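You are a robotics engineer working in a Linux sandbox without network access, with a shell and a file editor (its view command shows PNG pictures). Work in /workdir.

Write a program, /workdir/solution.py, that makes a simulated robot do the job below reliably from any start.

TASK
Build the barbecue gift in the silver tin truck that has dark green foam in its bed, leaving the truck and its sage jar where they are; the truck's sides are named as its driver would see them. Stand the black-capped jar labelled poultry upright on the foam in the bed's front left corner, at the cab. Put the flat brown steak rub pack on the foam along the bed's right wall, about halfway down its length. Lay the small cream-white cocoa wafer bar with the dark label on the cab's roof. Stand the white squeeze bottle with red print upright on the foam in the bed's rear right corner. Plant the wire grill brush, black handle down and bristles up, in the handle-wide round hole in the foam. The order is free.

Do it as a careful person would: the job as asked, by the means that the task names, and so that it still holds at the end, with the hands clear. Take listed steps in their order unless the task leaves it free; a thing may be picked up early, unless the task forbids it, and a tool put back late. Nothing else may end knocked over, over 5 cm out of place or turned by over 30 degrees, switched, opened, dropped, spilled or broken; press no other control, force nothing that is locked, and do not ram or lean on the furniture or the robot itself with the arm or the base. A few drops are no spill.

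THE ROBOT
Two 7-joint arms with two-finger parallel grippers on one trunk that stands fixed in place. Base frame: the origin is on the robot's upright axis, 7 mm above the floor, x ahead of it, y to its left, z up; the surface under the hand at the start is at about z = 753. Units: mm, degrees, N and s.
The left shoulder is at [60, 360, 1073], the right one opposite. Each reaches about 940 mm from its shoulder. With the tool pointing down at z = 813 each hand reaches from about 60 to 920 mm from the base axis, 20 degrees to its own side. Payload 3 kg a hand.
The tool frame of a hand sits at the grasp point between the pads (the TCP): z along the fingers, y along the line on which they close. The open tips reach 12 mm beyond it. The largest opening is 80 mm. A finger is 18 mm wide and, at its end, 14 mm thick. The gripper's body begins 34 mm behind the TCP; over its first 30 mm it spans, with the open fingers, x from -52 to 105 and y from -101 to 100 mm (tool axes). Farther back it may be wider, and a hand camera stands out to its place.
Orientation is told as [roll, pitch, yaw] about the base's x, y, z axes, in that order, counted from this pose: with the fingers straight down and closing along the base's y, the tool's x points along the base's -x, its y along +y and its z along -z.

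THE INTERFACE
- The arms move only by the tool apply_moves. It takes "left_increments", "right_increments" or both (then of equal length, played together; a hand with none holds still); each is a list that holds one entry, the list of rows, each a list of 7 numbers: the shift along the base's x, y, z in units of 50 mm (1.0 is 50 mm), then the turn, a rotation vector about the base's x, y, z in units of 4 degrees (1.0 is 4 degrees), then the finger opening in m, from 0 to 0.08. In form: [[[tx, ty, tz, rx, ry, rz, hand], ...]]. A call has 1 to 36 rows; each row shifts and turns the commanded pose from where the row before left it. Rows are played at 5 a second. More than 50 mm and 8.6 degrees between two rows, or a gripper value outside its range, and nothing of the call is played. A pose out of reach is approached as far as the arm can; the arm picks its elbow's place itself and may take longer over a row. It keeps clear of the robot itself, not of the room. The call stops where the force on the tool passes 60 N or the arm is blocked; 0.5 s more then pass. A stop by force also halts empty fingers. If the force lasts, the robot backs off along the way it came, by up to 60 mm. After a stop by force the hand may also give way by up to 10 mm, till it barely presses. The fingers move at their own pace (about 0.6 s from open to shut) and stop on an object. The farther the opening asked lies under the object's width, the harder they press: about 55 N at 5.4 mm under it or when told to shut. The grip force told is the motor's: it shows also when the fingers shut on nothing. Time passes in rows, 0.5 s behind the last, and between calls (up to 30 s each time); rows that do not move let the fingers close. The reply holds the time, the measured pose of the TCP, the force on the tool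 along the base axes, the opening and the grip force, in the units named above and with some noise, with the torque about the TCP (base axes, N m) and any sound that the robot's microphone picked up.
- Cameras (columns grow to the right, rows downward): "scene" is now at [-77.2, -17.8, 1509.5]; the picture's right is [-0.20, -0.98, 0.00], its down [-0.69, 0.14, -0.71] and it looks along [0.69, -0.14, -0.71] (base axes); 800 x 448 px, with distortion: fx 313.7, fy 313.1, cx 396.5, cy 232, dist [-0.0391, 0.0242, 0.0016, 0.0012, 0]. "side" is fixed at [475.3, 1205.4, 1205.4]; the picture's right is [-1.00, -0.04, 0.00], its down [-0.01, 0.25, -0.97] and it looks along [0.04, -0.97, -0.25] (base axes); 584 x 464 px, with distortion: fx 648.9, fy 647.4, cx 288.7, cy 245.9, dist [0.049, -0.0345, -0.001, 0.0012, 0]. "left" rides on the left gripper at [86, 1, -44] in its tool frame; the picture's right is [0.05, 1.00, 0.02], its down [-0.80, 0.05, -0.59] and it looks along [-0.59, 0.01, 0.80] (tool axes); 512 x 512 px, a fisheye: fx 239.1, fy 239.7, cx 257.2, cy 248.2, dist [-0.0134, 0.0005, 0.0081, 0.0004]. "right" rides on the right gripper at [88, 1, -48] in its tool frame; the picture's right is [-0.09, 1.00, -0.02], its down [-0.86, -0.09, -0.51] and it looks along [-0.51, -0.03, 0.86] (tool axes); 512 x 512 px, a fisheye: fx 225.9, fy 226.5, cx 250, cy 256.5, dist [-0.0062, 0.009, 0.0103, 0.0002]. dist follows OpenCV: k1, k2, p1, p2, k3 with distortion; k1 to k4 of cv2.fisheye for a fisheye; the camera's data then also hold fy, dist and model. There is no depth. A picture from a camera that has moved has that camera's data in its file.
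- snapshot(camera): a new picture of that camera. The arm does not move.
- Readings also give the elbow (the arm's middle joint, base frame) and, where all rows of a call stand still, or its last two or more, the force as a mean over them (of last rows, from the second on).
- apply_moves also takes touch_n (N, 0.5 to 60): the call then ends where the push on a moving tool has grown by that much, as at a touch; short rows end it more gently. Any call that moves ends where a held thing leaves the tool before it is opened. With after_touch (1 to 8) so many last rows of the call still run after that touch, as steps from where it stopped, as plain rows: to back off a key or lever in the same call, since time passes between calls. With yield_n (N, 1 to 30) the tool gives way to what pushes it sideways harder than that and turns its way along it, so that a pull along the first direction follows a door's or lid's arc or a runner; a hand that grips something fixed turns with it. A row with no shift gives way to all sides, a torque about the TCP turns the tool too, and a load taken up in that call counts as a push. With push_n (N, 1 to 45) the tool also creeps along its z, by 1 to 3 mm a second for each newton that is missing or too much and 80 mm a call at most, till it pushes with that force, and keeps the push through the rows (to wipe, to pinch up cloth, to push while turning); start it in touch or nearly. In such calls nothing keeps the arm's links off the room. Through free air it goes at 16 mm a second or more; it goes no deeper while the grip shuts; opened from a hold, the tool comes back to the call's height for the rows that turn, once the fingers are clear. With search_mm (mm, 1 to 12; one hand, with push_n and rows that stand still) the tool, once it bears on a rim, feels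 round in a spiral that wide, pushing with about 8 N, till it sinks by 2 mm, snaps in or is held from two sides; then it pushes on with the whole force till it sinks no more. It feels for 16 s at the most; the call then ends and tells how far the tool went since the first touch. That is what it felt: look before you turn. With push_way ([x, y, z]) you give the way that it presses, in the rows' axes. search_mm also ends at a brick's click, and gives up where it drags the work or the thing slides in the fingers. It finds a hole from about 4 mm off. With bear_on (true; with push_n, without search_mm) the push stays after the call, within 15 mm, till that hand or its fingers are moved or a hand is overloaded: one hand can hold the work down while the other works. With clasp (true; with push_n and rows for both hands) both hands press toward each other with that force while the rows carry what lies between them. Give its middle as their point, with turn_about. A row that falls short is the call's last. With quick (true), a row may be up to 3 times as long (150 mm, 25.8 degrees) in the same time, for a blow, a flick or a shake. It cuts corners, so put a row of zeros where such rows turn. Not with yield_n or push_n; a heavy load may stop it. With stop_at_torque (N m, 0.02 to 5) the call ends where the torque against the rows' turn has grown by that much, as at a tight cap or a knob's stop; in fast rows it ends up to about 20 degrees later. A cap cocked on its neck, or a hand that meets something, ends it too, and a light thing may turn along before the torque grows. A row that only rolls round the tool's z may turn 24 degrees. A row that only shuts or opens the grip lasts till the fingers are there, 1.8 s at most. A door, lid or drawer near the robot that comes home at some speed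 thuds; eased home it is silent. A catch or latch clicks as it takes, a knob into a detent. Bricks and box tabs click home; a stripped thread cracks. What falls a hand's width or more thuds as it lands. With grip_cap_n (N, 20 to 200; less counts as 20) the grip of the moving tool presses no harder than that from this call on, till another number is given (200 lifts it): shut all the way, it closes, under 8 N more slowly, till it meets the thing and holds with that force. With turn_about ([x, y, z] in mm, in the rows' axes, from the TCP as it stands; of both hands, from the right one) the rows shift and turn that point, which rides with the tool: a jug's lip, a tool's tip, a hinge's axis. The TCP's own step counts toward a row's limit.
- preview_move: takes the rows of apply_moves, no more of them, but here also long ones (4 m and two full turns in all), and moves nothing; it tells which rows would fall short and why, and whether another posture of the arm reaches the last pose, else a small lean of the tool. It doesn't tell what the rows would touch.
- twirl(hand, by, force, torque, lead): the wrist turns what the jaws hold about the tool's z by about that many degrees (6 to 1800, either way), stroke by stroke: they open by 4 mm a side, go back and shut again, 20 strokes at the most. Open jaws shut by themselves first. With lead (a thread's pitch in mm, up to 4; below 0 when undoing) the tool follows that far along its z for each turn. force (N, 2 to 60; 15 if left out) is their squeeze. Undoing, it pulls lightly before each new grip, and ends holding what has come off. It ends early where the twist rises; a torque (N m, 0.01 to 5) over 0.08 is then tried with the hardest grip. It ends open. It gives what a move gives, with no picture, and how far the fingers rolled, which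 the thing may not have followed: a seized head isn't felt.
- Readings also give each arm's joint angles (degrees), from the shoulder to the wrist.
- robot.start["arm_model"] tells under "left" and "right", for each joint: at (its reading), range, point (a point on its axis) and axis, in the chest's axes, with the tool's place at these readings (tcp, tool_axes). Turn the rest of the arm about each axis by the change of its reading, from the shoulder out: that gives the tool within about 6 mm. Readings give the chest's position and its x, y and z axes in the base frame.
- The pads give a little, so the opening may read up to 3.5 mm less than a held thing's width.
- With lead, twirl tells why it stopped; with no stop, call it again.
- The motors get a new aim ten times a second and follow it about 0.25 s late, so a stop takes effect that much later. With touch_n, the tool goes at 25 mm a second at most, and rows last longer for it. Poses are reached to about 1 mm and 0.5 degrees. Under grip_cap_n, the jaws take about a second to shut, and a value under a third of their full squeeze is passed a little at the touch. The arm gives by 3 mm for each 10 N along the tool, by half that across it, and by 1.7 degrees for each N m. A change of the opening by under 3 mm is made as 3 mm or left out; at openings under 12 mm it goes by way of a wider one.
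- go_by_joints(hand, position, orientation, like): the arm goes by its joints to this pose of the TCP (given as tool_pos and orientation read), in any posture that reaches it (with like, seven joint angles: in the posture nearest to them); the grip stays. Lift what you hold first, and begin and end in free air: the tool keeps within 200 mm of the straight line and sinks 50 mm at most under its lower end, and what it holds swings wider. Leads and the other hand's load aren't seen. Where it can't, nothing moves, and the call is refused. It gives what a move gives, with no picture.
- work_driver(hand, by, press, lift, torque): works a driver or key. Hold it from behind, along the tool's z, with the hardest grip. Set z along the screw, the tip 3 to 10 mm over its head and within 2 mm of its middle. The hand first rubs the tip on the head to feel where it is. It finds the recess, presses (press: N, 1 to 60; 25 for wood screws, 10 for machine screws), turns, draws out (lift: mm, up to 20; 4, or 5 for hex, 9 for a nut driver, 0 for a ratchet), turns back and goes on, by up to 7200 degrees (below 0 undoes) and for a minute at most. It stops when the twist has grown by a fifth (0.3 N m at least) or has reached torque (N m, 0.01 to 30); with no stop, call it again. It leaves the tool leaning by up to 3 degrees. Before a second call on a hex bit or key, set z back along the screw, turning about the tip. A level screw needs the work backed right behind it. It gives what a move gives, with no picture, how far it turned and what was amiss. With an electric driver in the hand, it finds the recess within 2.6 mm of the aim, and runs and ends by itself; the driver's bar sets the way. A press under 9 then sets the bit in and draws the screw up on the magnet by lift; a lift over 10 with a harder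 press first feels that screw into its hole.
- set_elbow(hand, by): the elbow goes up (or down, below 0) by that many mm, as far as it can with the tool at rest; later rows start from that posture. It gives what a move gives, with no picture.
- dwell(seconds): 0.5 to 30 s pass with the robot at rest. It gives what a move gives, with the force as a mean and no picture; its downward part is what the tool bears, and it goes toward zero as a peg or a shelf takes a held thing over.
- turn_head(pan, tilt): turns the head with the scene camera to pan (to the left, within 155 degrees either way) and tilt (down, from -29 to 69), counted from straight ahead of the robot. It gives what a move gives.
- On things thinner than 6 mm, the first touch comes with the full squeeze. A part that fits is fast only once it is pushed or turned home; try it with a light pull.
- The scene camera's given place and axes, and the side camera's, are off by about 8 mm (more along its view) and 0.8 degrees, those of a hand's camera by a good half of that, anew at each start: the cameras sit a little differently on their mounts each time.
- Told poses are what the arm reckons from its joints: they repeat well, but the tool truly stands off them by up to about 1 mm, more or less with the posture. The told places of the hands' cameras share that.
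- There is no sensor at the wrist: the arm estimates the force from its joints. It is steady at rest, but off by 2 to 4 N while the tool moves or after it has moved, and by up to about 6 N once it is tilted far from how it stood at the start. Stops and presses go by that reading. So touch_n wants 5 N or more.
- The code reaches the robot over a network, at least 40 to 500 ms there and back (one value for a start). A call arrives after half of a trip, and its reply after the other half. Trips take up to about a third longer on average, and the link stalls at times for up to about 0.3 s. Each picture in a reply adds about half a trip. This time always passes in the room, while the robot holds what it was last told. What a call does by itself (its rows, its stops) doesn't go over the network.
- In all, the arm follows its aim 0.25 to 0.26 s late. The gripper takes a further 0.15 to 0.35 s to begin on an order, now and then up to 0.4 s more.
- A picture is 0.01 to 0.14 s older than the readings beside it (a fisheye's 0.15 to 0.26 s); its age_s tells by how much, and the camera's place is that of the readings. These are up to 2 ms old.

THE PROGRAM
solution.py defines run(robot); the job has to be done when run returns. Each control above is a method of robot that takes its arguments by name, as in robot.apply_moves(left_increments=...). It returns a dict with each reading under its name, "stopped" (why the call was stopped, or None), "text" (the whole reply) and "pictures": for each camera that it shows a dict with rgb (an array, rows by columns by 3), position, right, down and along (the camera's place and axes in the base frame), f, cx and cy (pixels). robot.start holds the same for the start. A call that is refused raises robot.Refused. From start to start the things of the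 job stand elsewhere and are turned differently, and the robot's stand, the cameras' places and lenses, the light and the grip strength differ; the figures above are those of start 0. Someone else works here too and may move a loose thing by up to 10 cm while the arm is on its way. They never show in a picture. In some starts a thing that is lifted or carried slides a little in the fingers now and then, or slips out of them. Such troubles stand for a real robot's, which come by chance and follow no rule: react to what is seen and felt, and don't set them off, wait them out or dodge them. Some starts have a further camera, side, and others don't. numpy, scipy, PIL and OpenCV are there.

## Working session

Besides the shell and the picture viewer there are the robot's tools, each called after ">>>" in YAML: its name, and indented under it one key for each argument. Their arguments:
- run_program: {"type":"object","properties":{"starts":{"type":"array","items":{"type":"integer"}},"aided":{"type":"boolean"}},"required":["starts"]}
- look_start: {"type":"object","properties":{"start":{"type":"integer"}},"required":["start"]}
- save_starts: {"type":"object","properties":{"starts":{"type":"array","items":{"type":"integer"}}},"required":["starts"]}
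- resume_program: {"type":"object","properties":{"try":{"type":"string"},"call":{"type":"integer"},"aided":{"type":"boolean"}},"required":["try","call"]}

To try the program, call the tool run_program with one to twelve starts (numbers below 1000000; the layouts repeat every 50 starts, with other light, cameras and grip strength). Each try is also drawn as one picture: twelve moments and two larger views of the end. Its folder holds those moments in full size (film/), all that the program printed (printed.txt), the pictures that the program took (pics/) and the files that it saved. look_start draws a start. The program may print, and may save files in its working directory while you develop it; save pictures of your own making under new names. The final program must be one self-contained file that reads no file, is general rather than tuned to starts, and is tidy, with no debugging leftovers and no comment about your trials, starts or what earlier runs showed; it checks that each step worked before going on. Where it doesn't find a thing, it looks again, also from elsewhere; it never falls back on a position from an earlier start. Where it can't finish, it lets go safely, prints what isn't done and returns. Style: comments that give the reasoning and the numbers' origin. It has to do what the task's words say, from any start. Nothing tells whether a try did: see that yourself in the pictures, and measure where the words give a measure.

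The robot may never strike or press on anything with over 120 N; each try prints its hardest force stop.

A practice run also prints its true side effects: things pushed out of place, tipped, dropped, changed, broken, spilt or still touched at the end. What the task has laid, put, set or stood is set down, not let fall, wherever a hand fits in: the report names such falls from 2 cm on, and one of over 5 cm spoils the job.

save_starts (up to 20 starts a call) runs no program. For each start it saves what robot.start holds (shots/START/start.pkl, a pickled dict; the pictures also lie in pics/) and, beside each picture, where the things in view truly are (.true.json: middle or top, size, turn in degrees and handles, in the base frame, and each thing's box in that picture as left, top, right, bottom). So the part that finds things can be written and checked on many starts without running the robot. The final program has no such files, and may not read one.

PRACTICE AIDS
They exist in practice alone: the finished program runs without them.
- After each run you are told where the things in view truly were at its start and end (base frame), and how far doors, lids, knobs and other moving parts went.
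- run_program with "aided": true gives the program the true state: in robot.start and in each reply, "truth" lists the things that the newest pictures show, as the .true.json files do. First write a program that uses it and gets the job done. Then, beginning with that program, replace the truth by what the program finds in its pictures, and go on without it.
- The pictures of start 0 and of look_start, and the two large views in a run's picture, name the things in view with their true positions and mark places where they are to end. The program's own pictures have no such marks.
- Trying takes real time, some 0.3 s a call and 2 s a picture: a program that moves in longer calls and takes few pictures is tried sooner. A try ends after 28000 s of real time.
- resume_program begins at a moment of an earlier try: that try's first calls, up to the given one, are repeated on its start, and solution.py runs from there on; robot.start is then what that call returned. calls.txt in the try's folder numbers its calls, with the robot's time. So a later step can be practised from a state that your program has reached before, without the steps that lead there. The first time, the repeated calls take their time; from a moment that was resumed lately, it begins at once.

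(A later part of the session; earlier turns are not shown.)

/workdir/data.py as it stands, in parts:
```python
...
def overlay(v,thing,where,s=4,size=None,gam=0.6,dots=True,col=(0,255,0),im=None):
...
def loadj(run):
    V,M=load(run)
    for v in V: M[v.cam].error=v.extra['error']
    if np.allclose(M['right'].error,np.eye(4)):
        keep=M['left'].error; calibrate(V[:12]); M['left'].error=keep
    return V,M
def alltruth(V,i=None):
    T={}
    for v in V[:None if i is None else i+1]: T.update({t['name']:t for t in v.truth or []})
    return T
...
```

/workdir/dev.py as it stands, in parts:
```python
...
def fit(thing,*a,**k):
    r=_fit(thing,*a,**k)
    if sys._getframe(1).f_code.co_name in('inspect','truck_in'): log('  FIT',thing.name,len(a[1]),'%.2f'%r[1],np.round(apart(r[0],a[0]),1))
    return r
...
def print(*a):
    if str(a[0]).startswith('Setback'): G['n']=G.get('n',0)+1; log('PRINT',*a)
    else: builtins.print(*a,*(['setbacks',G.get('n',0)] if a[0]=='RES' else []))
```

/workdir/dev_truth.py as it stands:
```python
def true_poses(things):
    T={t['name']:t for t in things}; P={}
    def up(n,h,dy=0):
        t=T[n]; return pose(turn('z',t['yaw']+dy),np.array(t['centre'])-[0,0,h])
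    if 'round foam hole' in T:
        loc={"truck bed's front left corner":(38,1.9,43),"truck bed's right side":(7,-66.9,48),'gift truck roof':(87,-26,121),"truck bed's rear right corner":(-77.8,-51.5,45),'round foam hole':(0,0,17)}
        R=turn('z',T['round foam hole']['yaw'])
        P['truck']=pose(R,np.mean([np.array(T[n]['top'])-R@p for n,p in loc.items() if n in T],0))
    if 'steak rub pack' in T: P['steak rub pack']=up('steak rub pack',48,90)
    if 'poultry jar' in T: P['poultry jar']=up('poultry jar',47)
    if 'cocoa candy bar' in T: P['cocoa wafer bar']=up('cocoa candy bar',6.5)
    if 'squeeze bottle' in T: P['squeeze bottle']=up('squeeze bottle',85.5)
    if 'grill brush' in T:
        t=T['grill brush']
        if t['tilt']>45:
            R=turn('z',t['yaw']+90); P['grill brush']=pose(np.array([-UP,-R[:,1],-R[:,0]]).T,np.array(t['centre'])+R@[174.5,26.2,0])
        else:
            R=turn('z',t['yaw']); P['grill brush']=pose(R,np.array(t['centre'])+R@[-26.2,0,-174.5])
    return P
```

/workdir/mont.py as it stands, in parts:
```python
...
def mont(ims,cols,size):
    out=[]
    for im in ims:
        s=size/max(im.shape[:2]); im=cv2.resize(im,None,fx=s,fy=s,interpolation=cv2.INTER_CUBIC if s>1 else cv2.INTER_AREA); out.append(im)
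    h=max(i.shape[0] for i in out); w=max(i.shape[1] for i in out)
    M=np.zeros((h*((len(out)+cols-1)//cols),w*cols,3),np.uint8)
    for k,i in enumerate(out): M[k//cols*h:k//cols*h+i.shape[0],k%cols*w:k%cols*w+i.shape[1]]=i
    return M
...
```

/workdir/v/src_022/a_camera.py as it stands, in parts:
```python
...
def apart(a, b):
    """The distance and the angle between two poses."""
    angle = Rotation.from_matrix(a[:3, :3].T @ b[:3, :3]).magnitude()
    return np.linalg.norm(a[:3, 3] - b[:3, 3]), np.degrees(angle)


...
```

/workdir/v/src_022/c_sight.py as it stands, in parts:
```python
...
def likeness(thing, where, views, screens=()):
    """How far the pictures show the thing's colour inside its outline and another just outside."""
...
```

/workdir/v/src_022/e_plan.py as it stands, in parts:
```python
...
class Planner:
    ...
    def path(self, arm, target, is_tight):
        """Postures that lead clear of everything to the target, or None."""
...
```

>>> run_program:
  starts: [56,50,62,63,65,66]
  aided: true

```text
start 56: the program ran to its end; ended at 540 s after 304 calls; force stops 0; side effects: none; picture: runs/022_start56/film.png
truly, at the start (base frame, mm): poultry jar middle [594.0, 186.0, 804.0], turned -145.0 degrees; truck bed's front left corner top [839.0, 142.0, 800.0], turned 66.0 degrees; steak rub pack middle [622.0, -127.0, 805.0], turned 105.0 degrees; truck bed's right side top [889.0, 85.0, 805.0], turned 66.0 degrees; cocoa candy bar middle [449.0, 134.0, 764.0], turned -52.0 degrees; gift truck roof top [884.0, 175.0, 878.0], turned 66.0 degrees; squeeze bottle middle [658.0, -7.0, 843.0], turned -138.0 degrees; truck bed's rear right corner top [840.0, 14.0, 802.0], turned 66.0 degrees; grill brush middle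 [424.0, 2.0, 770.0], turned -109.0 degrees; round foam hole top [825.0, 106.0, 774.0], turned 66.0 degrees; cap tether middle [653.0, -27.0, 942.0]; nozzle tip cap middle [658.0, -7.0, 967.0], turned -138.0 degrees; jar cap middle [724.0, -296.0, 846.0], turned -99.0 degrees; nozzle cap middle [658.0, -7.0, 943.0], turned -138.0 degrees; jar cap middle [742.0, -382.0, 846.0], turned -101.0 degrees; garlic jar middle [724.0, -296.0, 804.0], turned -99.0 degrees
truly, at the end (base frame, mm): poultry jar middle [838.0, 139.0, 847.0], turned 175.0 degrees; truck bed's front left corner top [838.0, 139.0, 800.0], turned 65.0 degrees; steak rub pack middle [885.0, 66.0, 853.0], turned 66.0 degrees; truck bed's right side top [888.0, 82.0, 805.0], turned 65.0 degrees; cocoa candy bar middle [886.0, 173.0, 885.0], turned 156.0 degrees; gift truck roof top [883.0, 172.0, 878.0], turned 66.0 degrees; squeeze bottle middle [841.0, 11.0, 889.0], turned -145.0 degrees; truck bed's rear right corner top [839.0, 11.0, 802.0], turned 65.0 degrees; grill brush middle [841.0, 125.0, 949.0], turned 51.0 degrees; round foam hole top [824.0, 104.0, 774.0], turned 65.0 degrees; glue gun switch middle [702.0, -639.0, 856.0], slid to 0.0 (shut 0.0, open 9.0); stick-on gift bow middle [666.0, 471.0, 768.0], turned -102.0 degrees; hot glue stick middle [718.0, -632.0, 844.0], turned 52.0 degrees; box lid middle [686.0, 668.0, 849.0], turned -81.0 degrees; hot glue gun middle [694.0, -642.0, 810.0], turned 26.0 degrees; glue gun trigger middle [695.0, -642.0, 794.0], turned to -0.0 degrees (shut 0.0, open 26.0)
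truly, parts that move: glue gun switch slides from 0 (shut) to 9 (open) mm: 0 at the start, 0 to 0 on the way, 0 at the end; glue gun trigger turns from 0 (shut) to 26 (open) degrees: -0 at the start, -0 to -0 on the way, -0 at the end; gift truck rear left wheel turns from 0 (shut) to 360 (open) degrees: -0 at the start, -5.6 to -0 on the way, -5.6 at the end; gift truck front left wheel turns from 0 (shut) to 360 (open) degrees: -0 at the start, -5.6 to 0.9 on the way, -5.6 at the end; gift truck rear right wheel turns from 0 (shut) to 360 (open) degrees: -0.6 at the start, -5.7 to -0.6 on the way, -5.6 at the end
RES bar [1, 1, 0]/0 pack [3, -1, 0]/0 jar [0, 0, 0]/0 bottle [1, -3, 2]/5 brush [1, 0, 0]/0 setbacks 1

start 50: the program ran to its end; ended at 1580 s after 713 calls; force stops 0; side effects: none; picture: runs/022_start50/film.png
truly, at the start (base frame, mm): poultry jar middle [681.0, 149.0, 800.0], turned -71.0 degrees; truck bed's front left corner top [848.0, 88.0, 796.0], turned 61.0 degrees; steak rub pack middle [596.0, -102.0, 801.0], turned -66.0 degrees; truck bed's right side top [894.0, 28.0, 801.0], turned 61.0 degrees; cocoa candy bar middle [405.0, 205.0, 759.0], turned -144.0 degrees; gift truck roof top [896.0, 118.0, 874.0], turned 61.0 degrees; squeeze bottle middle [691.0, -151.0, 838.0], turned 126.0 degrees; truck bed's rear right corner top [840.0, -39.0, 798.0], turned 61.0 degrees; grill brush middle [441.0, 19.0, 766.0], turned -84.0 degrees; round foam hole top [832.0, 54.0, 770.0], turned 61.0 degrees; cap tether middle [672.0, -145.0, 938.0]; nozzle tip cap middle [691.0, -151.0, 962.0], turned 126.0 degrees; nozzle cap middle [691.0, -151.0, 939.0], turned 126.0 degrees; jar cap middle [686.0, -349.0, 841.0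], turned -93.0 degrees; paper shred tuft middle [580.0, -319.0, 763.0]; garlic jar middle [686.0, -349.0, 800.0], turned -93.0 degrees
truly, at the end (base frame, mm): poultry jar middle [848.0, 86.0, 843.0], turned -100.0 degrees; truck bed's front left corner top [848.0, 86.0, 796.0], turned 61.0 degrees; steak rub pack middle [887.0, 6.0, 849.0], turned -119.0 degrees; truck bed's right side top [893.0, 25.0, 801.0], turned 61.0 degrees; cocoa candy bar middle [898.0, 115.0, 880.0], turned 152.0 degrees; gift truck roof top [895.0, 116.0, 874.0], turned 61.0 degrees; squeeze bottle middle [691.0, -151.0, 838.0], turned 126.0 degrees; truck bed's rear right corner top [839.0, -42.0, 798.0], turned 61.0 degrees; grill brush middle [851.0, 74.0, 944.0], turned 47.0 degrees; glue gun switch middle [653.0, -679.0, 851.0], slid to 0.0 (shut 0.0, open 9.0); hot glue stick middle [669.0, -673.0, 840.0], turned 48.0 degrees; hot glue gun middle [645.0, -683.0, 806.0], turned 21.0 degrees; glue gun trigger middle [645.0, -682.0, 789.0], turned to -0.0 degrees (shut 0.0, open 26.0); stick-on gift bow middle [636.0, 454.0, 763.0], turned -95.0 degrees; box lid middle [675.0, 644.0, 844.0], turned -95.0 degrees; glue gun board middle [606.0, -699.0, 754.0], turned -97.0 degrees
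truly, parts that move: glue gun switch slides from 0 (shut) to 9 (open) mm: 0 at the start, 0 to 0 on the way, 0 at the end; glue gun trigger turns from 0 (shut) to 26 (open) degrees: -0 at the start, -0 to -0 on the way, -0 at the end; gift truck front left wheel turns from 0 (shut) to 360 (open) degrees: -0 at the start, -5.6 to -0 on the way, -5.6 at the end; gift truck rear left wheel turns from 0 (shut) to 360 (open) degrees: -0 at the start, -5.6 to -0 on the way, -5.6 at the end; gift truck front right wheel turns from 0 (shut) to 360 (open) degrees: -0 at the start, -0.7 to -0 on the way, -0.7 at the end; gift truck rear right wheel turns from 0 (shut) to 360 (open) degrees: -0.7 at the start, -0.7 to -0.4 on the way, -0.4 at the end
Not done: the squeeze bottle is not in the truck.
RES bar [0, 0, 0]/0 pack [-1, -1, 0]/0 jar [1, 0, 0]/0 brush [4, 0, 0]/2 setbacks 7

start 62: the program ran to its end; ended at 523 s after 265 calls; force stops 0; side effects: none; picture: runs/022_start62/film.png
truly, at the start (base frame, mm): poultry jar middle [534.0, 381.0, 805.0], turned -60.0 degrees; truck bed's front left corner top [781.0, 189.0, 801.0], turned 69.0 degrees; steak rub pack middle [479.0, -124.0, 806.0], turned 38.0 degrees; truck bed's right side top [834.0, 136.0, 806.0], turned 69.0 degrees; cocoa candy bar middle [301.0, 427.0, 765.0], turned -48.0 degrees; gift truck roof top [824.0, 225.0, 879.0], turned 69.0 degrees; squeeze bottle middle [616.0, -45.0, 844.0], turned 13.0 degrees; truck bed's rear right corner top [790.0, 62.0, 803.0], turned 69.0 degrees; grill brush middle [389.0, 33.0, 771.0], turned -92.0 degrees; round foam hole top [769.0, 153.0, 775.0], turned 69.0 degrees; nozzle tip cap middle [616.0, -45.0, 968.0], turned 13.0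 degrees; nozzle cap middle [616.0, -45.0, 944.0], turned 13.0 degrees; cap tether middle [629.0, -30.0, 943.0]; jar cap middle [534.0, 381.0, 847.0], turned -60.0 degrees; jar cap middle [738.0, 76.0, 895.0], turned -113.0 degrees; sage jar middle [738.0, 76.0, 853.0], turned -113.0 degrees
truly, at the end (base frame, mm): poultry jar middle [783.0, 191.0, 848.0], turned -66.0 degrees; truck bed's front left corner top [782.0, 191.0, 801.0], turned 69.0 degrees; steak rub pack middle [833.0, 117.0, 854.0], turned 69.0 degrees; truck bed's right side top [836.0, 138.0, 806.0], turned 69.0 degrees; cocoa candy bar middle [828.0, 228.0, 886.0], turned -20.0 degrees; gift truck roof top [825.0, 228.0, 879.0], turned 69.0 degrees; squeeze bottle middle [792.0, 63.0, 889.0], turned 24.0 degrees; grill brush middle [792.0, 172.0, 950.0], turned 39.0 degrees; round foam hole top [771.0, 155.0, 775.0], turned 69.0 degrees; stick-on gift bow middle [564.0, 516.0, 769.0], turned -130.0 degrees; box lid middle [611.0, 699.0, 853.0], turned -89.0 degrees; hot glue stick middle [708.0, -590.0, 845.0], turned 56.0 degrees; hot glue gun middle [685.0, -602.0, 812.0], turned 29.0 degrees; glue gun board middle [650.0, -624.0, 760.0], turned -89.0 degrees; gift box middle [611.0, 699.0, 806.0], turned -89.0 degrees; glue gun trigger middle [686.0, -602.0, 795.0], turned to -0.0 degrees (shut 0.0, open 26.0)
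truly, parts that move: glue gun switch slides from 0 (shut) to 9 (open) mm: 0 at the start, 0 to 0 on the way, 0 at the end; gift truck front left wheel turns from 0 (shut) to 360 (open) degrees: -0 at the start, -0 to 5.6 on the way, 5.6 at the end; glue gun trigger turns from 0 (shut) to 26 (open) degrees: -0 at the start, -0 to -0 on the way, -0 at the end; gift truck rear left wheel turns from 0 (shut) to 360 (open) degrees: 0 at the start, 0 to 5.6 on the way, 5.6 at the end; gift truck rear right wheel turns from 0 (shut) to 360 (open) degrees: 0 at the start, 0 to 5.6 on the way, 5.6 at the end
RES bar [0, 0, 0]/0 pack [-1, -2, 0]/0 jar [0, -1, 0]/0 bottle [-1, -2, 0]/2 brush [1, -1, 0]/0 setbacks 0

start 63: the program ran to its end; ended at 536 s after 262 calls; force stops 0; side effects: none; picture: runs/022_start63/film.png
truly, at the start (base frame, mm): poultry jar middle [610.0, 241.0, 815.0], turned -144.0 degrees; truck bed's front left corner top [808.0, 245.0, 811.0], turned 75.0 degrees; steak rub pack middle [421.0, -152.0, 816.0], turned -140.0 degrees; truck bed's right side top [866.0, 197.0, 816.0], turned 75.0 degrees; cocoa candy bar middle [518.0, 384.0, 775.0], turned -94.0 degrees; gift truck roof top [848.0, 285.0, 889.0], turned 75.0 degrees; squeeze bottle middle [735.0, -83.0, 854.0], turned -25.0 degrees; truck bed's rear right corner top [829.0, 119.0, 813.0], turned 75.0 degrees; grill brush middle [434.0, 72.0, 781.0], turned -82.0 degrees; round foam hole top [800.0, 208.0, 785.0], turned 75.0 degrees; jar cap middle [610.0, 241.0, 857.0], turned -144.0 degrees; nozzle tip cap middle [735.0, -83.0, 977.0], turned -25.0 degrees; stick-on gift bow middle [524.0, 512.0, 779.0], turned -135.0 degrees; nozzle cap middle [735.0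, -83.0, 954.0], turned -25.0 degrees; cap tether middle [755.0, -79.0, 953.0]; nougat multipack middle [711.0, 427.0, 777.0], turned 6.0 degrees
truly, at the end (base frame, mm): poultry jar middle [808.0, 241.0, 858.0], turned -130.0 degrees; truck bed's front left corner top [808.0, 242.0, 811.0], turned 75.0 degrees; steak rub pack middle [866.0, 176.0, 864.0], turned -104.0 degrees; truck bed's right side top [867.0, 194.0, 816.0], turned 75.0 degrees; cocoa candy bar middle [849.0, 282.0, 896.0], turned 165.0 degrees; gift truck roof top [847.0, 282.0, 889.0], turned 75.0 degrees; squeeze bottle middle [833.0, 113.0, 898.0], turned -25.0 degrees; truck bed's rear right corner top [830.0, 116.0, 813.0], turned 75.0 degrees; grill brush middle [821.0, 226.0, 959.0], turned 45.0 degrees; round foam hole top [800.0, 205.0, 785.0], turned 75.0 degrees; stick-on gift bow middle [524.0, 512.0, 779.0], turned -135.0 degrees; box lid middle [503.0, 749.0, 859.0], turned -85.0 degrees; foil heart bag middle [714.0, 504.0, 780.0], turned -12.0 degrees; nougat multipack middle [711.0, 427.0, 777.0], turned 6.0 degrees; gift box middle [503.0, 749.0, 813.0], turned -85.0 degrees; white chenille stem middle [762.0, 558.0, 771.0], turned -108.0 degrees
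truly, parts that move: gift truck front left wheel turns from 0 (shut) to 360 (open) degrees: 0 at the start, -5.9 to 0 on the way, -5.9 at the end; gift truck rear left wheel turns from 0 (shut) to 360 (open) degrees: 0 at the start, -5.6 to 0 on the way, -5.6 at the end; glue gun switch slides from 0 (shut) to 9 (open) mm: 0 at the start, 0 to 0 on the way, 0 at the end; glue gun trigger turns from 0 (shut) to 26 (open) degrees: -0 at the start, -0 to -0 on the way, -0 at the end; gift truck rear right wheel turns from 0 (shut) to 360 (open) degrees: -0.8 at the start, -5.6 to -0.8 on the way, -5.6 at the end
RES bar [-1, 1, 0]/0 pack [1, -1, 0]/0 jar [0, 0, 0]/0 bottle [-2, -4, 0]/2 brush [3, -2, 0]/2 setbacks 0

start 65: the program ran to its end; ended at 508 s after 268 calls; force stops 0; side effects: none; picture: runs/022_start65/film.png
truly, at the start (base frame, mm): poultry jar middle [544.0, 223.0, 810.0], turned -9.0 degrees; truck bed's front left corner top [811.0, 74.0, 806.0], turned 73.0 degrees; steak rub pack middle [632.0, -112.0, 811.0], turned -178.0 degrees; truck bed's right side top [868.0, 24.0, 811.0], turned 73.0 degrees; cocoa candy bar middle [312.0, 48.0, 770.0], turned 25.0 degrees; gift truck roof top [852.0, 112.0, 884.0], turned 73.0 degrees; squeeze bottle middle [636.0, -292.0, 849.0], turned -123.0 degrees; truck bed's rear right corner top [829.0, -53.0, 808.0], turned 73.0 degrees; grill brush middle [430.0, -116.0, 776.0], turned -66.0 degrees; round foam hole top [802.0, 37.0, 780.0], turned 73.0 degrees; nozzle tip cap middle [636.0, -292.0, 973.0], turned -123.0 degrees; nozzle cap middle [636.0, -292.0, 949.0], turned -123.0 degrees; cap tether middle [637.0, -313.0, 948.0]; jar cap middle [544.0, 223.0, 852.0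], turned -9.0 degrees; paper shred tuft middle [632.0, -380.0, 774.0]; jar cap middle [741.0, -380.0, 852.0], turned -99.0 degrees
truly, at the end (base frame, mm): poultry jar middle [811.0, 71.0, 853.0], turned -71.0 degrees; truck bed's front left corner top [811.0, 71.0, 806.0], turned 74.0 degrees; steak rub pack middle [870.0, 4.0, 859.0], turned -107.0 degrees; truck bed's right side top [869.0, 22.0, 811.0], turned 74.0 degrees; cocoa candy bar middle [855.0, 111.0, 891.0], turned -17.0 degrees; gift truck roof top [852.0, 110.0, 884.0], turned 73.0 degrees; squeeze bottle middle [829.0, -59.0, 894.0], turned -114.0 degrees; truck bed's rear right corner top [830.0, -55.0, 808.0], turned 74.0 degrees; grill brush middle [825.0, 54.0, 954.0], turned 43.0 degrees; round foam hole top [802.0, 34.0, 780.0], turned 74.0 degrees; box lid middle [601.0, 585.0, 854.0], turned -72.0 degrees; stick-on gift bow middle [528.0, 440.0, 774.0], turned -106.0 degrees; gift box middle [601.0, 585.0, 809.0], turned -72.0 degrees; wooden heart middle [570.0, -605.0, 766.0], turned -72.0 degrees; glue gun switch middle [777.0, -718.0, 862.0], slid to 0.0 (shut 0.0, open 9.0); wooden heart middle [666.0, -608.0, 766.0], turned -75.0 degrees
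truly, parts that move: glue gun switch slides from 0 (shut) to 9 (open) mm: 0 at the start, 0 to 0 on the way, 0 at the end; gift truck front left wheel turns from 0 (shut) to 360 (open) degrees: -0 at the start, -5.6 to 0.3 on the way, -5.6 at the end; gift truck rear left wheel turns from 0 (shut) to 360 (open) degrees: -0 at the start, -5.7 to 0.3 on the way, -5.6 at the end; gift truck rear right wheel turns from 0 (shut) to 360 (open) degrees: 0.3 at the start, -5.6 to 0.3 on the way, -5.6 at the end
RES bar [1, -1, 0]/0 pack [2, -3, 0]/0 jar [1, 0, 0]/0 bottle [-4, 0, 0]/2 brush [3, -3, 0]/1 setbacks 0

start 66: the program ran to its end; ended at 536 s after 255 calls; force stops 0; side effects: none; picture: runs/022_start66/film.png
truly, at the start (base frame, mm): poultry jar middle [595.0, 146.0, 813.0], turned 38.0 degrees; truck bed's front left corner top [785.0, 130.0, 809.0], turned 71.0 degrees; steak rub pack middle [486.0, -352.0, 814.0], turned -122.0 degrees; truck bed's right side top [839.0, 78.0, 814.0], turned 71.0 degrees; cocoa candy bar middle [309.0, 305.0, 773.0], turned -136.0 degrees; gift truck roof top [827.0, 167.0, 887.0], turned 71.0 degrees; squeeze bottle middle [623.0, -101.0, 852.0], turned 85.0 degrees; truck bed's rear right corner top [797.0, 3.0, 811.0], turned 71.0 degrees; grill brush middle [393.0, -1.0, 779.0], turned -87.0 degrees; round foam hole top [774.0, 94.0, 783.0], turned 71.0 degrees; nozzle tip cap middle [623.0, -101.0, 975.0], turned 85.0 degrees; nozzle cap middle [623.0, -101.0, 952.0], turned 85.0 degrees; cap tether middle [612.0, -84.0, 951.0]; jar cap middle [695.0, -334.0, 855.0], turned -138.0 degrees; jar cap middle [731.0, -396.0, 855.0], turned -54.0 degrees; stick-on gift bow middle [577.0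, 441.0, 777.0], turned -111.0 degrees
truly, at the end (base frame, mm): poultry jar middle [787.0, 131.0, 856.0], turned 48.0 degrees; truck bed's front left corner top [786.0, 132.0, 809.0], turned 71.0 degrees; steak rub pack middle [839.0, 61.0, 862.0], turned -109.0 degrees; truck bed's right side top [841.0, 80.0, 814.0], turned 71.0 degrees; cocoa candy bar middle [831.0, 168.0, 894.0], turned -19.0 degrees; gift truck roof top [829.0, 169.0, 887.0], turned 71.0 degrees; squeeze bottle middle [801.0, 2.0, 897.0], turned 81.0 degrees; truck bed's rear right corner top [799.0, 4.0, 811.0], turned 71.0 degrees; grill brush middle [799.0, 115.0, 957.0], turned 41.0 degrees; round foam hole top [776.0, 95.0, 783.0], turned 71.0 degrees; box lid middle [511.0, 627.0, 856.0], turned -50.0 degrees; stick-on gift bow middle [577.0, 441.0, 777.0], turned -111.0 degrees; gift box middle [511.0, 627.0, 811.0], turned -50.0 degrees; glue gun switch middle [715.0, -659.0, 865.0], slid to 0.0 (shut 0.0, open 9.0); hot glue stick middle [730.0, -650.0, 853.0], turned 58.0 degrees; wooden heart middle [555.0, -567.0, 769.0], turned -63.0 degrees
truly, parts that move: glue gun switch slides from 0 (shut) to 9 (open) mm: 0 at the start, 0 to 0 on the way, 0 at the end; gift truck front left wheel turns from 0 (shut) to 360 (open) degrees: -0 at the start, -0 to 5.6 on the way, 5.5 at the end; gift truck rear left wheel turns from 0 (shut) to 360 (open) degrees: -0 at the start, -0 to 5.6 on the way, 5.6 at the end; gift truck rear right wheel turns from 0 (shut) to 360 (open) degrees: 5.6 at the start, 5.6 to 5.6 on the way, 5.6 at the end
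RES bar [-1, -1, 0]/0 pack [0, -1, 0]/0 jar [0, -1, 0]/0 bottle [-2, -3, 0]/2 brush [4, -2, 0]/2 setbacks 0
```

```bash
cd /workdir && cat lg.sh && grep -v '   \. ' runs/022_start50/log.txt | grep -v ' look ' | cut -c1-220 | head -90
```

```text
# lg.sh run_start from to [grep]
awk -v a=$2 -v b=$3 '$1>=a && $1<=b' runs/$1/log.txt | sed -E 's/\[[ 0-9-]+\] F/F/; s/  +/ /g; s/\[ /[/g; s/stopped in row ([0-9]+).*hand\)?:?/STOP\1/' | grep -E "${4:-.}" | cut -c1-170
   0.0 DELIVER cocoa wafer bar
  48.5   sightings truck 10 [(0.61, [855.0, 41.0, 803.0])]
  97.7   sightings grill brush 13 [(0.71, [533.0, 55.0, 767.0]), (0.29, [708.0, -669.0, 767.0])]
  97.7   sightings squeeze bottle 13 [(0.75, [692.0, -152.0, 834.0])]
  97.7   sightings poultry jar 13 [(0.66, [681.0, 149.0, 804.0]), (0.54, [711.0, -427.0, 804.0]), (0.5, [687.0, -351.0, 804.0])]
  97.7   sightings steak rub pack 13 [(0.58, [597.0, -101.0, 802.0])]
  97.7   sightings cocoa wafer bar 13 [(0.61, [406.0, 205.0, 760.0]), (0.29, [799.0, 275.0, 760.0])]
  97.7 SURVEY truck err [ 0.3 -0.7  0.6] yaw 0.3
  97.7 SURVEY cocoa wafer bar err [ 1.2 -0.4  1.1] yaw -0.5
  97.7 SURVEY steak rub pack err [1.3 1.  0.6] yaw -1.9
  97.7 SURVEY poultry jar at None
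  97.7 SURVEY squeeze bottle err [ 0.5 -0.9  1.1] yaw 54.0
  97.7 SURVEY grill brush err [ 0.3 -0.1  0.6] yaw 0.1
  97.7 SURVEY poultry jar err [ 0.4 -0.   0.6] yaw 71.0
  97.7 SURVEY poultry jar err [  30.5 -576.1    0.6] yaw 71.0
  97.7 SURVEY poultry jar err [   5.7 -499.6    0.6] yaw 71.0
 136.0  follow poultry jar None err [3.6 1.5 0.6] yaw 71.0
 136.0  LABEL 0.09 [685. 150. 804.]
 136.0   PLAN left cocoa wafer bar to [899. 117. 875.] 6.9: 0.5 2.9 tilt 35 az -90 0.5s
 143.8  follow cocoa wafer bar None err [ 0.2 -1.1  1.1] yaw 0.2
 147.1  follow cocoa wafer bar None err [ 0.1 -1.1  1.1] yaw 0.2
 173.9   FIT truck 1 0.95 [0.9 0.3]
 204.2   FIT truck 2 0.85 [0.5 0.1]
 204.2   FIT cocoa wafer bar 2 0.69 [1.5 3.1]
 204.2  INSPECT err [ 0.2 -0.6  0.6] yaw 0.5 [1]
 204.2 DELIVER steak rub pack
 204.2   PLAN left steak rub pack to [887.   9. 802.] 5.1: 0.0 2.2 tilt 40 az -90 1.3s
 211.7  follow steak rub pack None err [ 0.3 -1.2  0.6] yaw 0.1
 214.5  follow steak rub pack None err [0.4 0.  0.6] yaw -0.2
 237.0   FIT truck 1 0.97 [0.8 0.2]
 270.6   FIT truck 2 0.87 [0.3 0.1]
 270.6   FIT steak rub pack 2 0.83 [5.  2.9]
 270.6  INSPECT err [ 0.2 -0.9  0.6] yaw 0.3 [1, 1]
 270.6 DELIVER poultry jar
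 270.6   PLAN left poultry jar to [848.  87. 797.] 2.3: 0.0 0.5 tilt 30 az -30 2.9s
 279.4  follow poultry jar None err [ 0.9 -1.   0.6] yaw 71.0
 282.0  follow poultry jar None err [ 0.9 -0.7  0.6] yaw 71.0
 298.6   FIT truck 1 0.89 [0.6 0.1]
 307.3    TRUE MOVE steak rub pack [-1. -2.  0.] tilt 0
 307.3    TRUE MOVE cocoa candy bar [-1. -2.  0.] tilt 0
 307.3    TRUE MOVE tin gift truck [-1. -2.  0.] tilt 0
 326.6   FIT truck 2 0.84 [2.3 0.1]
 326.6   FIT poultry jar 2 0.81 [1.5 1.2]
 326.6  INSPECT err [ 0.  -1.   0.6] yaw 0.2 [1, 1, 1]
 326.6 DELIVER squeeze bottle
 326.6   PLAN left squeeze bottle to [838. -42. 799.] 1.5: 0.1 0.5 tilt 78 az -135 1.1s
 337.0  follow squeeze bottle None err [-0.9  1.   1.1] yaw 54.0
 339.7 SETBACK the squeeze bottle isn't where it was
 339.7 PRINT Setback: the squeeze bottle isn't where it was
 339.7 DELIVER squeeze bottle
 367.3   sightings squeeze bottle 3 [(0.41, [692.0, -151.0, 834.0]), (0.39, [859.0, -370.0, 780.0]), (0.35, [864.0, -304.0, 780.0])]
 380.9   NOWAY left [ 763.  -19. 1019.] 0 [103.]
 384.9   NOWAY left [ 577. -248. 1019.] 0 [144.]
 401.9   sightings squeeze bottle 3 [(0.44, [888.0, -387.0, 780.0]), (0.42, [885.0, -302.0, 780.0]), (0.29, [851.0, -281.0, 780.0])]
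 463.0   sightings squeeze bottle 8 [(0.63, [692.0, -152.0, 834.0]), (0.44, [889.0, -389.0, 780.0]), (0.38, [613.0, -612.0, 780.0]), (0.36, [879.0, -367.0, 780.0]), (0.3, [932.0, 368.0, 780.0])]
 514.0   sightings squeeze bottle 3 [(0.41, [899.0, -296.0, 780.0]), (0.41, [896.0, -290.0, 780.0]), (0.4, [692.0, -151.0, 834.0])]
 529.0   NOWAY left [ 764.  -21. 1019.] 0 [103.]
 533.6   NOWAY left [ 578. -250. 1019.] 0 [143.]
 550.5   sightings squeeze bottle 3 [(0.42, [876.0, -296.0, 780.0]), (0.35, [840.0, -308.0, 780.0]), (0.31, [834.0, -374.0, 780.0])]
 550.5 SETBACK the squeeze bottle is nowhere to be seen
 550.5 PRINT Setback: the squeeze bottle is nowhere to be seen
 550.5 DELIVER squeeze bottle
 611.8   sightings squeeze bottle 8 [(0.53, [691.0, -151.0, 834.0]), (0.45, [1028.0, 382.0, 780.0]), (0.37, [899.0, -389.0, 780.0]), (0.32, [832.0, -400.0, 780.0])]
 663.9   sightings squeeze bottle 3 [(0.36, [877.0, -287.0, 780.0]), (0.35, [692.0, -151.0, 834.0]), (0.32, [801.0, -366.0, 780.0])]
 681.7   NOWAY left [ 764.  -20. 1019.] 0 [103.]
 686.5   NOWAY left [ 578. -250. 1019.] 0 [170.]
 703.4   sightings squeeze bottle 3 [(0.4, [890.0, -299.0, 780.0]), (0.33, [841.0, -297.0, 780.0]), (0.31, [807.0, -365.0, 780.0])]
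 703.4 SETBACK the squeeze bottle is nowhere to be seen
 703.4 PRINT Setback: the squeeze bottle is nowhere to be seen
 703.4 DELIVER squeeze bottle
 751.3   NOWAY left [ 660. -140. 1034.] 0 [183.]
 768.6   sightings squeeze bottle 8 [(0.63, [691.0, -152.0, 834.0]), (0.4, [939.0, -397.0, 780.0]), (0.39, [888.0, -475.0, 780.0]), (0.36, [833.0, -399.0, 780.0]), (0.34, [829.0, -426.0, 780.0]), (0.33, [624.0, -620.0, 7
 818.4   sightings squeeze bottle 3 [(0.43, [692.0, -151.0, 834.0]), (0.32, [881.0, -308.0, 780.0])]
 833.6   NOWAY left [ 764.  -21. 1019.] 0 [103.]
 839.0   NOWAY left [ 578. -250. 1019.] 0 [170.]
 856.6   sightings squeeze bottle 3 [(0.41, [882.0, -298.0, 780.0]), (0.4, [890.0, -388.0, 780.0]), (0.32, [823.0, -305.0, 780.0])]
 856.6 SETBACK the squeeze bottle is nowhere to be seen
 856.6 PRINT Setback: the squeeze bottle is nowhere to be seen
 856.6 DELIVER squeeze bottle
 910.3   NOWAY left [ 300.  390. 1034.] 0 [265.]
 921.9   sightings squeeze bottle 8 [(0.67, [889.0, -445.0, 780.0]), (0.67, [692.0, -153.0, 834.0]), (0.53, [837.0, -365.0, 780.0]), (0.49, [882.0, -391.0, 780.0]), (0.44, [959.0, 371.0, 780.0]), (0.41, [527.0, -665.0, 7
 980.2   sightings squeeze bottle 3 [(0.43, [692.0, -151.0, 834.0]), (0.39, [860.0, -371.0, 780.0]), (0.32, [861.0, -308.0, 780.0])]
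 995.2   NOWAY left [ 764.  -22. 1019.] 0 [103.]
 999.9   NOWAY left [ 578. -251. 1019.] 0 [170.]
1017.9   sightings squeeze bottle 3 [(0.41, [893.0, -301.0, 780.0]), (0.33, [865.0, -381.0, 780.0])]
1033.4   NOWAY right [ 878. -295. 1019.] 0 [198.]
1036.9   NOWAY right [ 848. -589. 1019.] 0 [138.]
1048.2   sightings squeeze bottle 3 [(0.48, [982.0, -327.0, 780.0]), (0.46, [942.0, -324.0, 780.0]), (0.46, [906.0, -321.0, 780.0]), (0.41, [898.0, -391.0, 780.0]), (0.32, [887.0, -484.0, 780.0]), (0.28, [879.0, -386.0, 
1070.1   NOWAY left [ 973. -321. 1019.] 0 [190.]
1070.1   NOWAY left [ 781. -340. 1019.] 0 [158.]
```

```bash
cd /workdir && grep ' look ' runs/022_start50/log.txt | sed -n '25,45p'; cat > t58.py <<'E'
from data import *
V,M=loadj('022_start50')
idx=[i for i,v in enumerate(V) if 'bottle' in v.tag][:8]
ims=[]
e=V[idx[0]].extra; th=[globals()[n](p) for n,p,pl in e['poses'] if p is not None]
for t,(n,p,pl) in zip(th,[x for x in e['poses'] if x[1] is not None]): t.placed=pl
b=[t for t in th if isinstance(t,Bottle)][0]; scr=[t for t in th if t is not b]
for i in idx:
    v=V[i]; w,ed=fit(b,b.pose,[v],(10,10,0,0,0,0),scr)
    print(i,v.tag,v.cam,'edged %.2f'%ed,'like %.2f'%likeness(b,b.pose,[v,v],scr),'white',v.white,'moved',apart(w,b.pose)[0].round(1))
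    ims+=[overlay(v,b,b.pose,s=360,gam=1,dots=False)]
cv2.imwrite('v/a.png',mont(ims,4,360))
E
python3 t58.py
```

```text
 298.6   look 26 look_past_load poultry jar
 317.8   look 27 look_into_truck poultry jar
 326.6   look 28 look_into_truck poultry jar
 337.0   look 29 pick_up squeeze bottle
 339.7   look 30 pick_up squeeze bottle
 353.2   look 31 search_near squeeze bottle
 358.8   look 32 search_near squeeze bottle
 367.3   look 33 search_near squeeze bottle
 384.9   look 34 search_near squeeze bottle
 394.8   look 35 search_near squeeze bottle
 401.9   look 36 search_near squeeze bottle
 425.6   look 37 look_round squeeze bottle
 434.9   look 38 look_round squeeze bottle
 438.2   look 39 look_round squeeze bottle
 447.4   look 40 look_round squeeze bottle
 450.5   look 41 look_round squeeze bottle
 455.2   look 42 look_round squeeze bottle
 457.9   look 43 look_round squeeze bottle
 463.0   look 44 look_round squeeze bottle
 500.5   look 45 search_near squeeze bottle
 505.5   look 46 search_near squeeze bottle
29 pick_up squeeze bottle left edged 0.69 like 0.83 white [173. 164. 161.] moved 2.4
30 pick_up squeeze bottle left edged 0.62 like 0.00 white [200. 194. 194.] moved 0.5
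31 search_near squeeze bottle right edged 0.70 like 0.36 white [234. 226. 231.] moved 2.1
32 search_near squeeze bottle right edged 0.64 like 0.23 white [229. 221. 225.] moved 1.3
33 search_near squeeze bottle right edged 0.70 like 0.73 white [230. 221. 225.] moved 2.2
34 search_near squeeze bottle left edged 0.70 like 0.09 white [207. 205. 205.] moved 1.3
35 search_near squeeze bottle left edged 0.65 like 0.06 white [194. 190. 190.] moved 1.5
36 search_near squeeze bottle left edged 0.64 like 0.04 white [201. 200. 200.] moved 1.5
```

View /workdir/v/a.png

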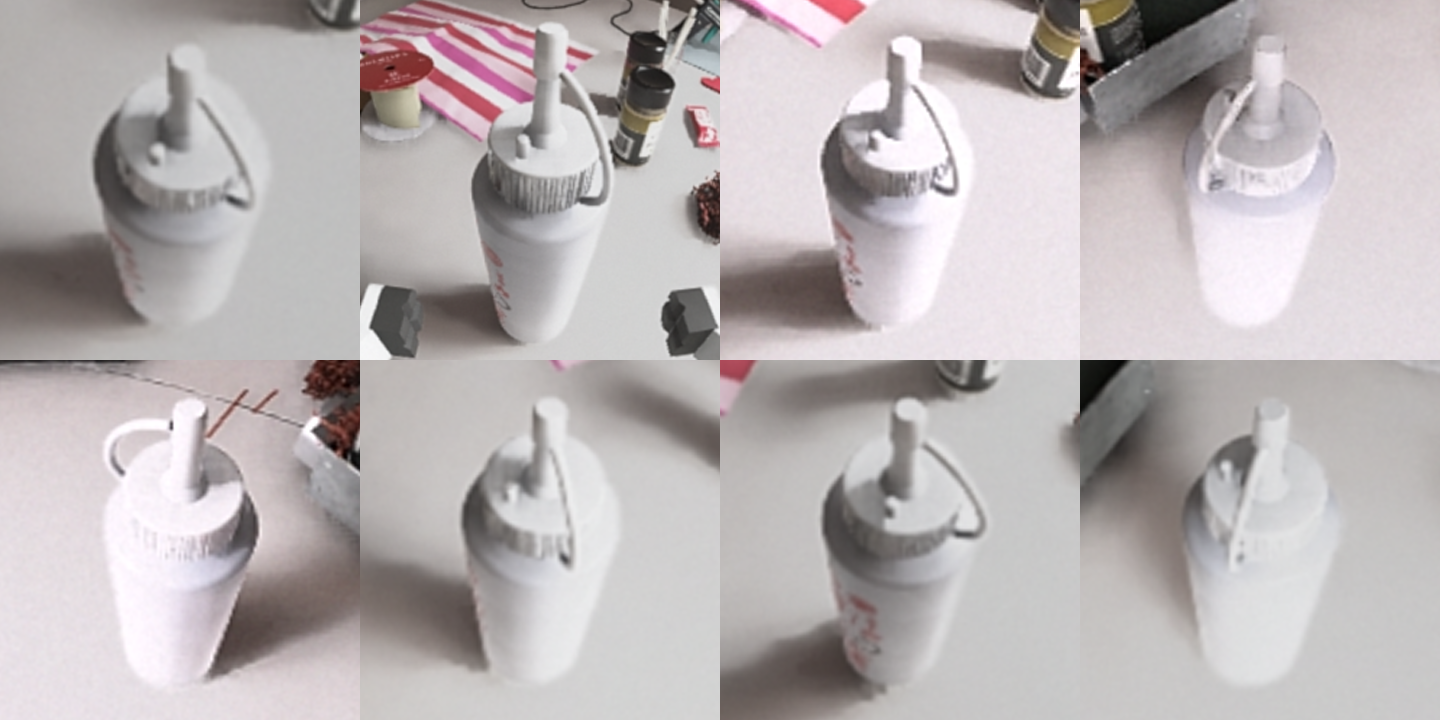

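```bash
cd /workdir && grep -l "groups.pkl','wb'" *.py; grep -l "surv.pkl','wb'" *.py; cat $(grep -l "groups.pkl','wb'" *.py) $(grep -l "surv.pkl','wb'" *.py) t26.py; ls -la v/*.pkl; ls runs | tr '\n' ' '
```

```text
t36.py
t26.py
from t33 import *
G=list(groups(runs(14)+runs(15),['Bottle','Pack','Jar','Brush','Bar'])); pickle.dump(G,open('v/groups.pkl','wb'))
ims=[]
for run,i,vs,th,t,place,scr,tb in G:
    if isinstance(th,Bottle) and (run[-1],i) in(('3',19),('6',38),('6',58),('6',135),('7',58)):
        th.least_merit=.3; f=Survey(vs,tb,place,(520,520)).sightings(th,scr,th.rests,reach=260)
        m,w=next(e for e in f if np.linalg.norm(apply(e[1],th.middle)-t['centre'])>100); print(run,i,m,apply(w,th.middle).round()); ims+=[overlay(v,th,w,s=240,size=90) for v in vs]
cv2.imwrite('v/a.png',mont(ims,6,240))
from data import *
import os
if not os.path.exists('v/surv.pkl'):
    D=[]
    for r in runs(14)+runs(15)+runs(18)+[r for r in runs(19)+runs(20) if '11' not in r]+['013_start53']:
        V,M=loadj(r); V=V[:12]; T=alltruth(V)
        for v in V: v.extra=v.truth=None; [v.__dict__.pop(k,0) for k in('features','open_sight')]
        D.append((r,V,T))
    pickle.dump(D,open('v/surv.pkl','wb'))
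D=pickle.load(open('v/surv.pkl','rb')); part=int(sys.argv[1])
while D:
    r,V,T=D.pop()
    if len(D)%2!=part: continue
    P=true_poses(list(T.values())); S=Survey(V,P['truck'][2,3]); sc=[Truck(P['truck'])]; s=r[1:3]+' '+r[9:]
    for t in (Brush(),Bottle(),Jar(),Pack(),Bar()):
        if type(t).__name__ in sys.argv[2:]:
            t.least_merit*=0.6; f=S.sightings(t,sc,t.rests[:1],count=7); tr=[apply(P[t.name],t.middle)]+[T[n]['centre'] for n in('garlic jar','paprika jar') if n in T and type(t)==Jar]
            d=[np.linalg.norm(apply(w,t.middle)-np.array(tr),axis=1).min() for m,w in f]
            s+=' | %s %s/%.2f'%(t.name[-4:],','.join('%.2f'%m for (m,w),e in zip(f,d) if e<10),max([m for (m,w),e in zip(f,d) if e>10]+[0]))
        t.pose=P[t.name]; sc.append(t)
    print(s,flush=True)
from data import *
import os
if not os.path.exists('v/surv.pkl'):
    D=[]
    for r in runs(14)+runs(15)+runs(18)+[r for r in runs(19)+runs(20) if '11' not in r]+['013_start53']:
        V,M=loadj(r); V=V[:12]; T=alltruth(V)
        for v in V: v.extra=v.truth=None; [v.__dict__.pop(k,0) for k in('features','open_sight')]
        D.append((r,V,T))
    pickle.dump(D,open('v/surv.pkl','wb'))
D=pickle.load(open('v/surv.pkl','rb')); part=int(sys.argv[1])
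while D:
    r,V,T=D.pop()
    if len(D)%2!=part: continue
    P=true_poses(list(T.values())); S=Survey(V,P['truck'][2,3]); sc=[Truck(P['truck'])]; s=r[1:3]+' '+r[9:]
    for t in (Brush(),Bottle(),Jar(),Pack(),Bar()):
        if type(t).__name__ in sys.argv[2:]:
            t.least_merit*=0.6; f=S.sightings(t,sc,t.rests[:1],count=7); tr=[apply(P[t.name],t.middle)]+[T[n]['centre'] for n in('garlic jar','paprika jar') if n in T and type(t)==Jar]
            d=[np.linalg.norm(apply(w,t.middle)-np.array(tr),axis=1).min() for m,w in f]
            s+=' | %s %s/%.2f'%(t.name[-4:],','.join('%.2f'%m for (m,w),e in zip(f,d) if e<10),max([m for (m,w),e in zip(f,d) if e>10]+[0]))
        t.pose=P[t.name]; sc.append(t)
    print(s,flush=True)
-rw-r--r-- 1 agent agent      1848 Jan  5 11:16 v/cal.pkl
-rw-r--r-- 1 agent agent  88448954 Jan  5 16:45 v/groups.pkl
-rw-r--r-- 1 agent agent  35081122 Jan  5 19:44 v/jarv.pkl
-rw-r--r-- 1 agent agent 143457636 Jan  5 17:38 v/lay.pkl
-rw-r--r-- 1 agent agent  29501026 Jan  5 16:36 v/pk.pkl
-rw-r--r-- 1 agent agent 257219513 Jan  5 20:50 v/surv.pkl
-rw-r--r-- 1 agent agent 190531423 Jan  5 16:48 v/surv_old.pkl
002_start0 003_start0 004_start0 005_start1 006_start0 006_start2 006_start3 006_start4 006_start5 006_start6 007_start0 007_start6 008_start19 008_start7 009_start3 009_start4 009_start7 009_start8 010_start0 010_start1 010_start2 010_start3 011_start2 012_start0 013_start0 013_start1 013_start2 013_start5 013_start53 013_start54 014_start0 014_start1 014_start18 014_start2 014_start5 014_start54 015_start3 015_start6 015_start7 015_start9 016_start3 016_start6 016_start7 016_start9 017_start3 017_start6 017_start7 017_start9 018_start10 018_start11 018_start12 018_start13 018_start14 018_start15 019_start11 019_start16 019_start17 019_start19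 019_start61 019_start8 020_start11 020_start52 020_start55 020_start57 020_start60 020_start64 021_start50 021_start51 021_start53 021_start56 021_start57 021_start58 021_start59 021_start68 022_start50 022_start56 022_start62 022_start63 022_start65 022_start66 
```

```bash
cd /workdir && cat t33.py; cat > t59.py <<'E'
# candidates for the bottle in all search groups, with several cues
from data import *
import os
def bgroups(run):
    V,M=loadj(run); i=0
    while i<len(V):
        tag=V[i].tag; k=i
        while k<len(V) and V[k].tag==tag and (V[k].cam==V[i].cam or 'round' in tag) and k-i<(8 if 'round' in tag else 3): k+=1
        if 'bottle' in tag and tag.split()[0] in('search_near','look_round','pick_up'):
            T=alltruth(V,k-1); th=[]
            for n,p,pl in V[i].extra['poses']:
                if p is not None and n!='Bottle': th.append(globals()[n](p)); th[-1].placed=pl
            yield run,i,tag.split()[0],V[i:k],T['squeeze bottle'],th
        i=k
if __name__=='__main__':
    G=[]
    for d in sorted(glob.glob('runs/0[12]*')):
        run=d[5:]
        if int(run[:3])<14 or not os.path.exists(d+'/shots.pkl'): continue
        try: gs=list(bgroups(run))
        except Exception as e: print(run,e); continue
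        if run=='022_start50': gs=gs[:4]+gs[12:18]
        for g in gs:
            for v in g[3]: v.extra=v.truth=None; [v.__dict__.pop(k,0) for k in('features','open_sight')]
        G+=gs
    pickle.dump(G,open('v/bot.pkl','wb'))
    print(collections.Counter((g[2],g[4]['tilt']>45) for g in G))
E
python3 t59.py; ls -la v/bot.pkl
```

```text
from data import *
def groups(rs,names):
    for run in rs:
        V,M=loadj(run); i=0; seen=set()
        while i<len(V):
            k=i
            while k<len(V) and V[k].tag==V[i].tag and k<i+3 and V[k].cam==V[i].cam: k+=1
            if V[i].tag.startswith('search_near'):
                T=alltruth(V,k-1); place=np.mean([v.tool[:3,3]+110*unit(v.tool[:3,2]*[1,1,0]) for v in V[i:k]],0)
                for idx,cls in((1,Bar),(2,Pack),(3,Jar),(4,Bottle),(5,Brush)):
                    t=T.get(cls.name.replace('wafer','candy')); 
                    if cls.__name__ in names and t and np.linalg.norm(place[:2]-t['centre'][:2])<200 and t['foot_top_z'][0]<V[i].extra['poses'][0][1][2,3]+20:
                        key=(cls,str(t['centre']),str((place/20).round()))
                        if key in seen: continue
                        seen.add(key); ps=V[i].extra['poses']; scr=[]
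                        for n,(c,p,pl) in enumerate(ps):
                            if n!=idx and p is not None: scr.append(globals()[c](p)); scr[-1].placed=pl
                        yield run,i,V[i:k],cls(),t,place,scr,ps[0][1][2,3]
            i=k
if __name__=='__main__':
  ims=[]
  for run,i,vs,th,t,place,scr,tb in groups(sum([runs(int(r)) for r in sys.argv[1].split(',')],[]),sys.argv[2:]):
    keep=th.least_merit; th.least_merit=0.15; S=Survey(vs,tb,place,(520,520)); f=S.sightings(th,scr,th.rests,reach=260)
    d=[np.linalg.norm(apply(w,th.middle)-t['centre']) for m,w in f]
    print(run[1:3],run[9:],i,th.name[-6:],t['centre'],t['tilt'],len(vs),' '.join('%s%.2f/%.2f(%d)'%('*'*bool(e<20),m,likeness(th,w,vs,scr),e) for (m,w),e in zip(f[:3],d)))
    if f and (d[0]>20 or f[0][0]<keep+.1): ims+=[overlay(v,th,f[int(np.argmin(d))][1] if min(d)<60 else pose(place=t['centre'])@pose(place=-np.array(th.middle)),s=260,size=60) for v in vs]
  if ims: cv2.imwrite('v/a.png',mont(ims[:24],6,260))
Counter({('pick_up', False): 55, ('search_near', False): 16, ('search_near', True): 12, ('pick_up', True): 9, ('look_round', False): 3, ('look_round', True): 2})
-rw-r--r-- 1 agent agent 192912666 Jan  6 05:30 v/bot.pkl
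```

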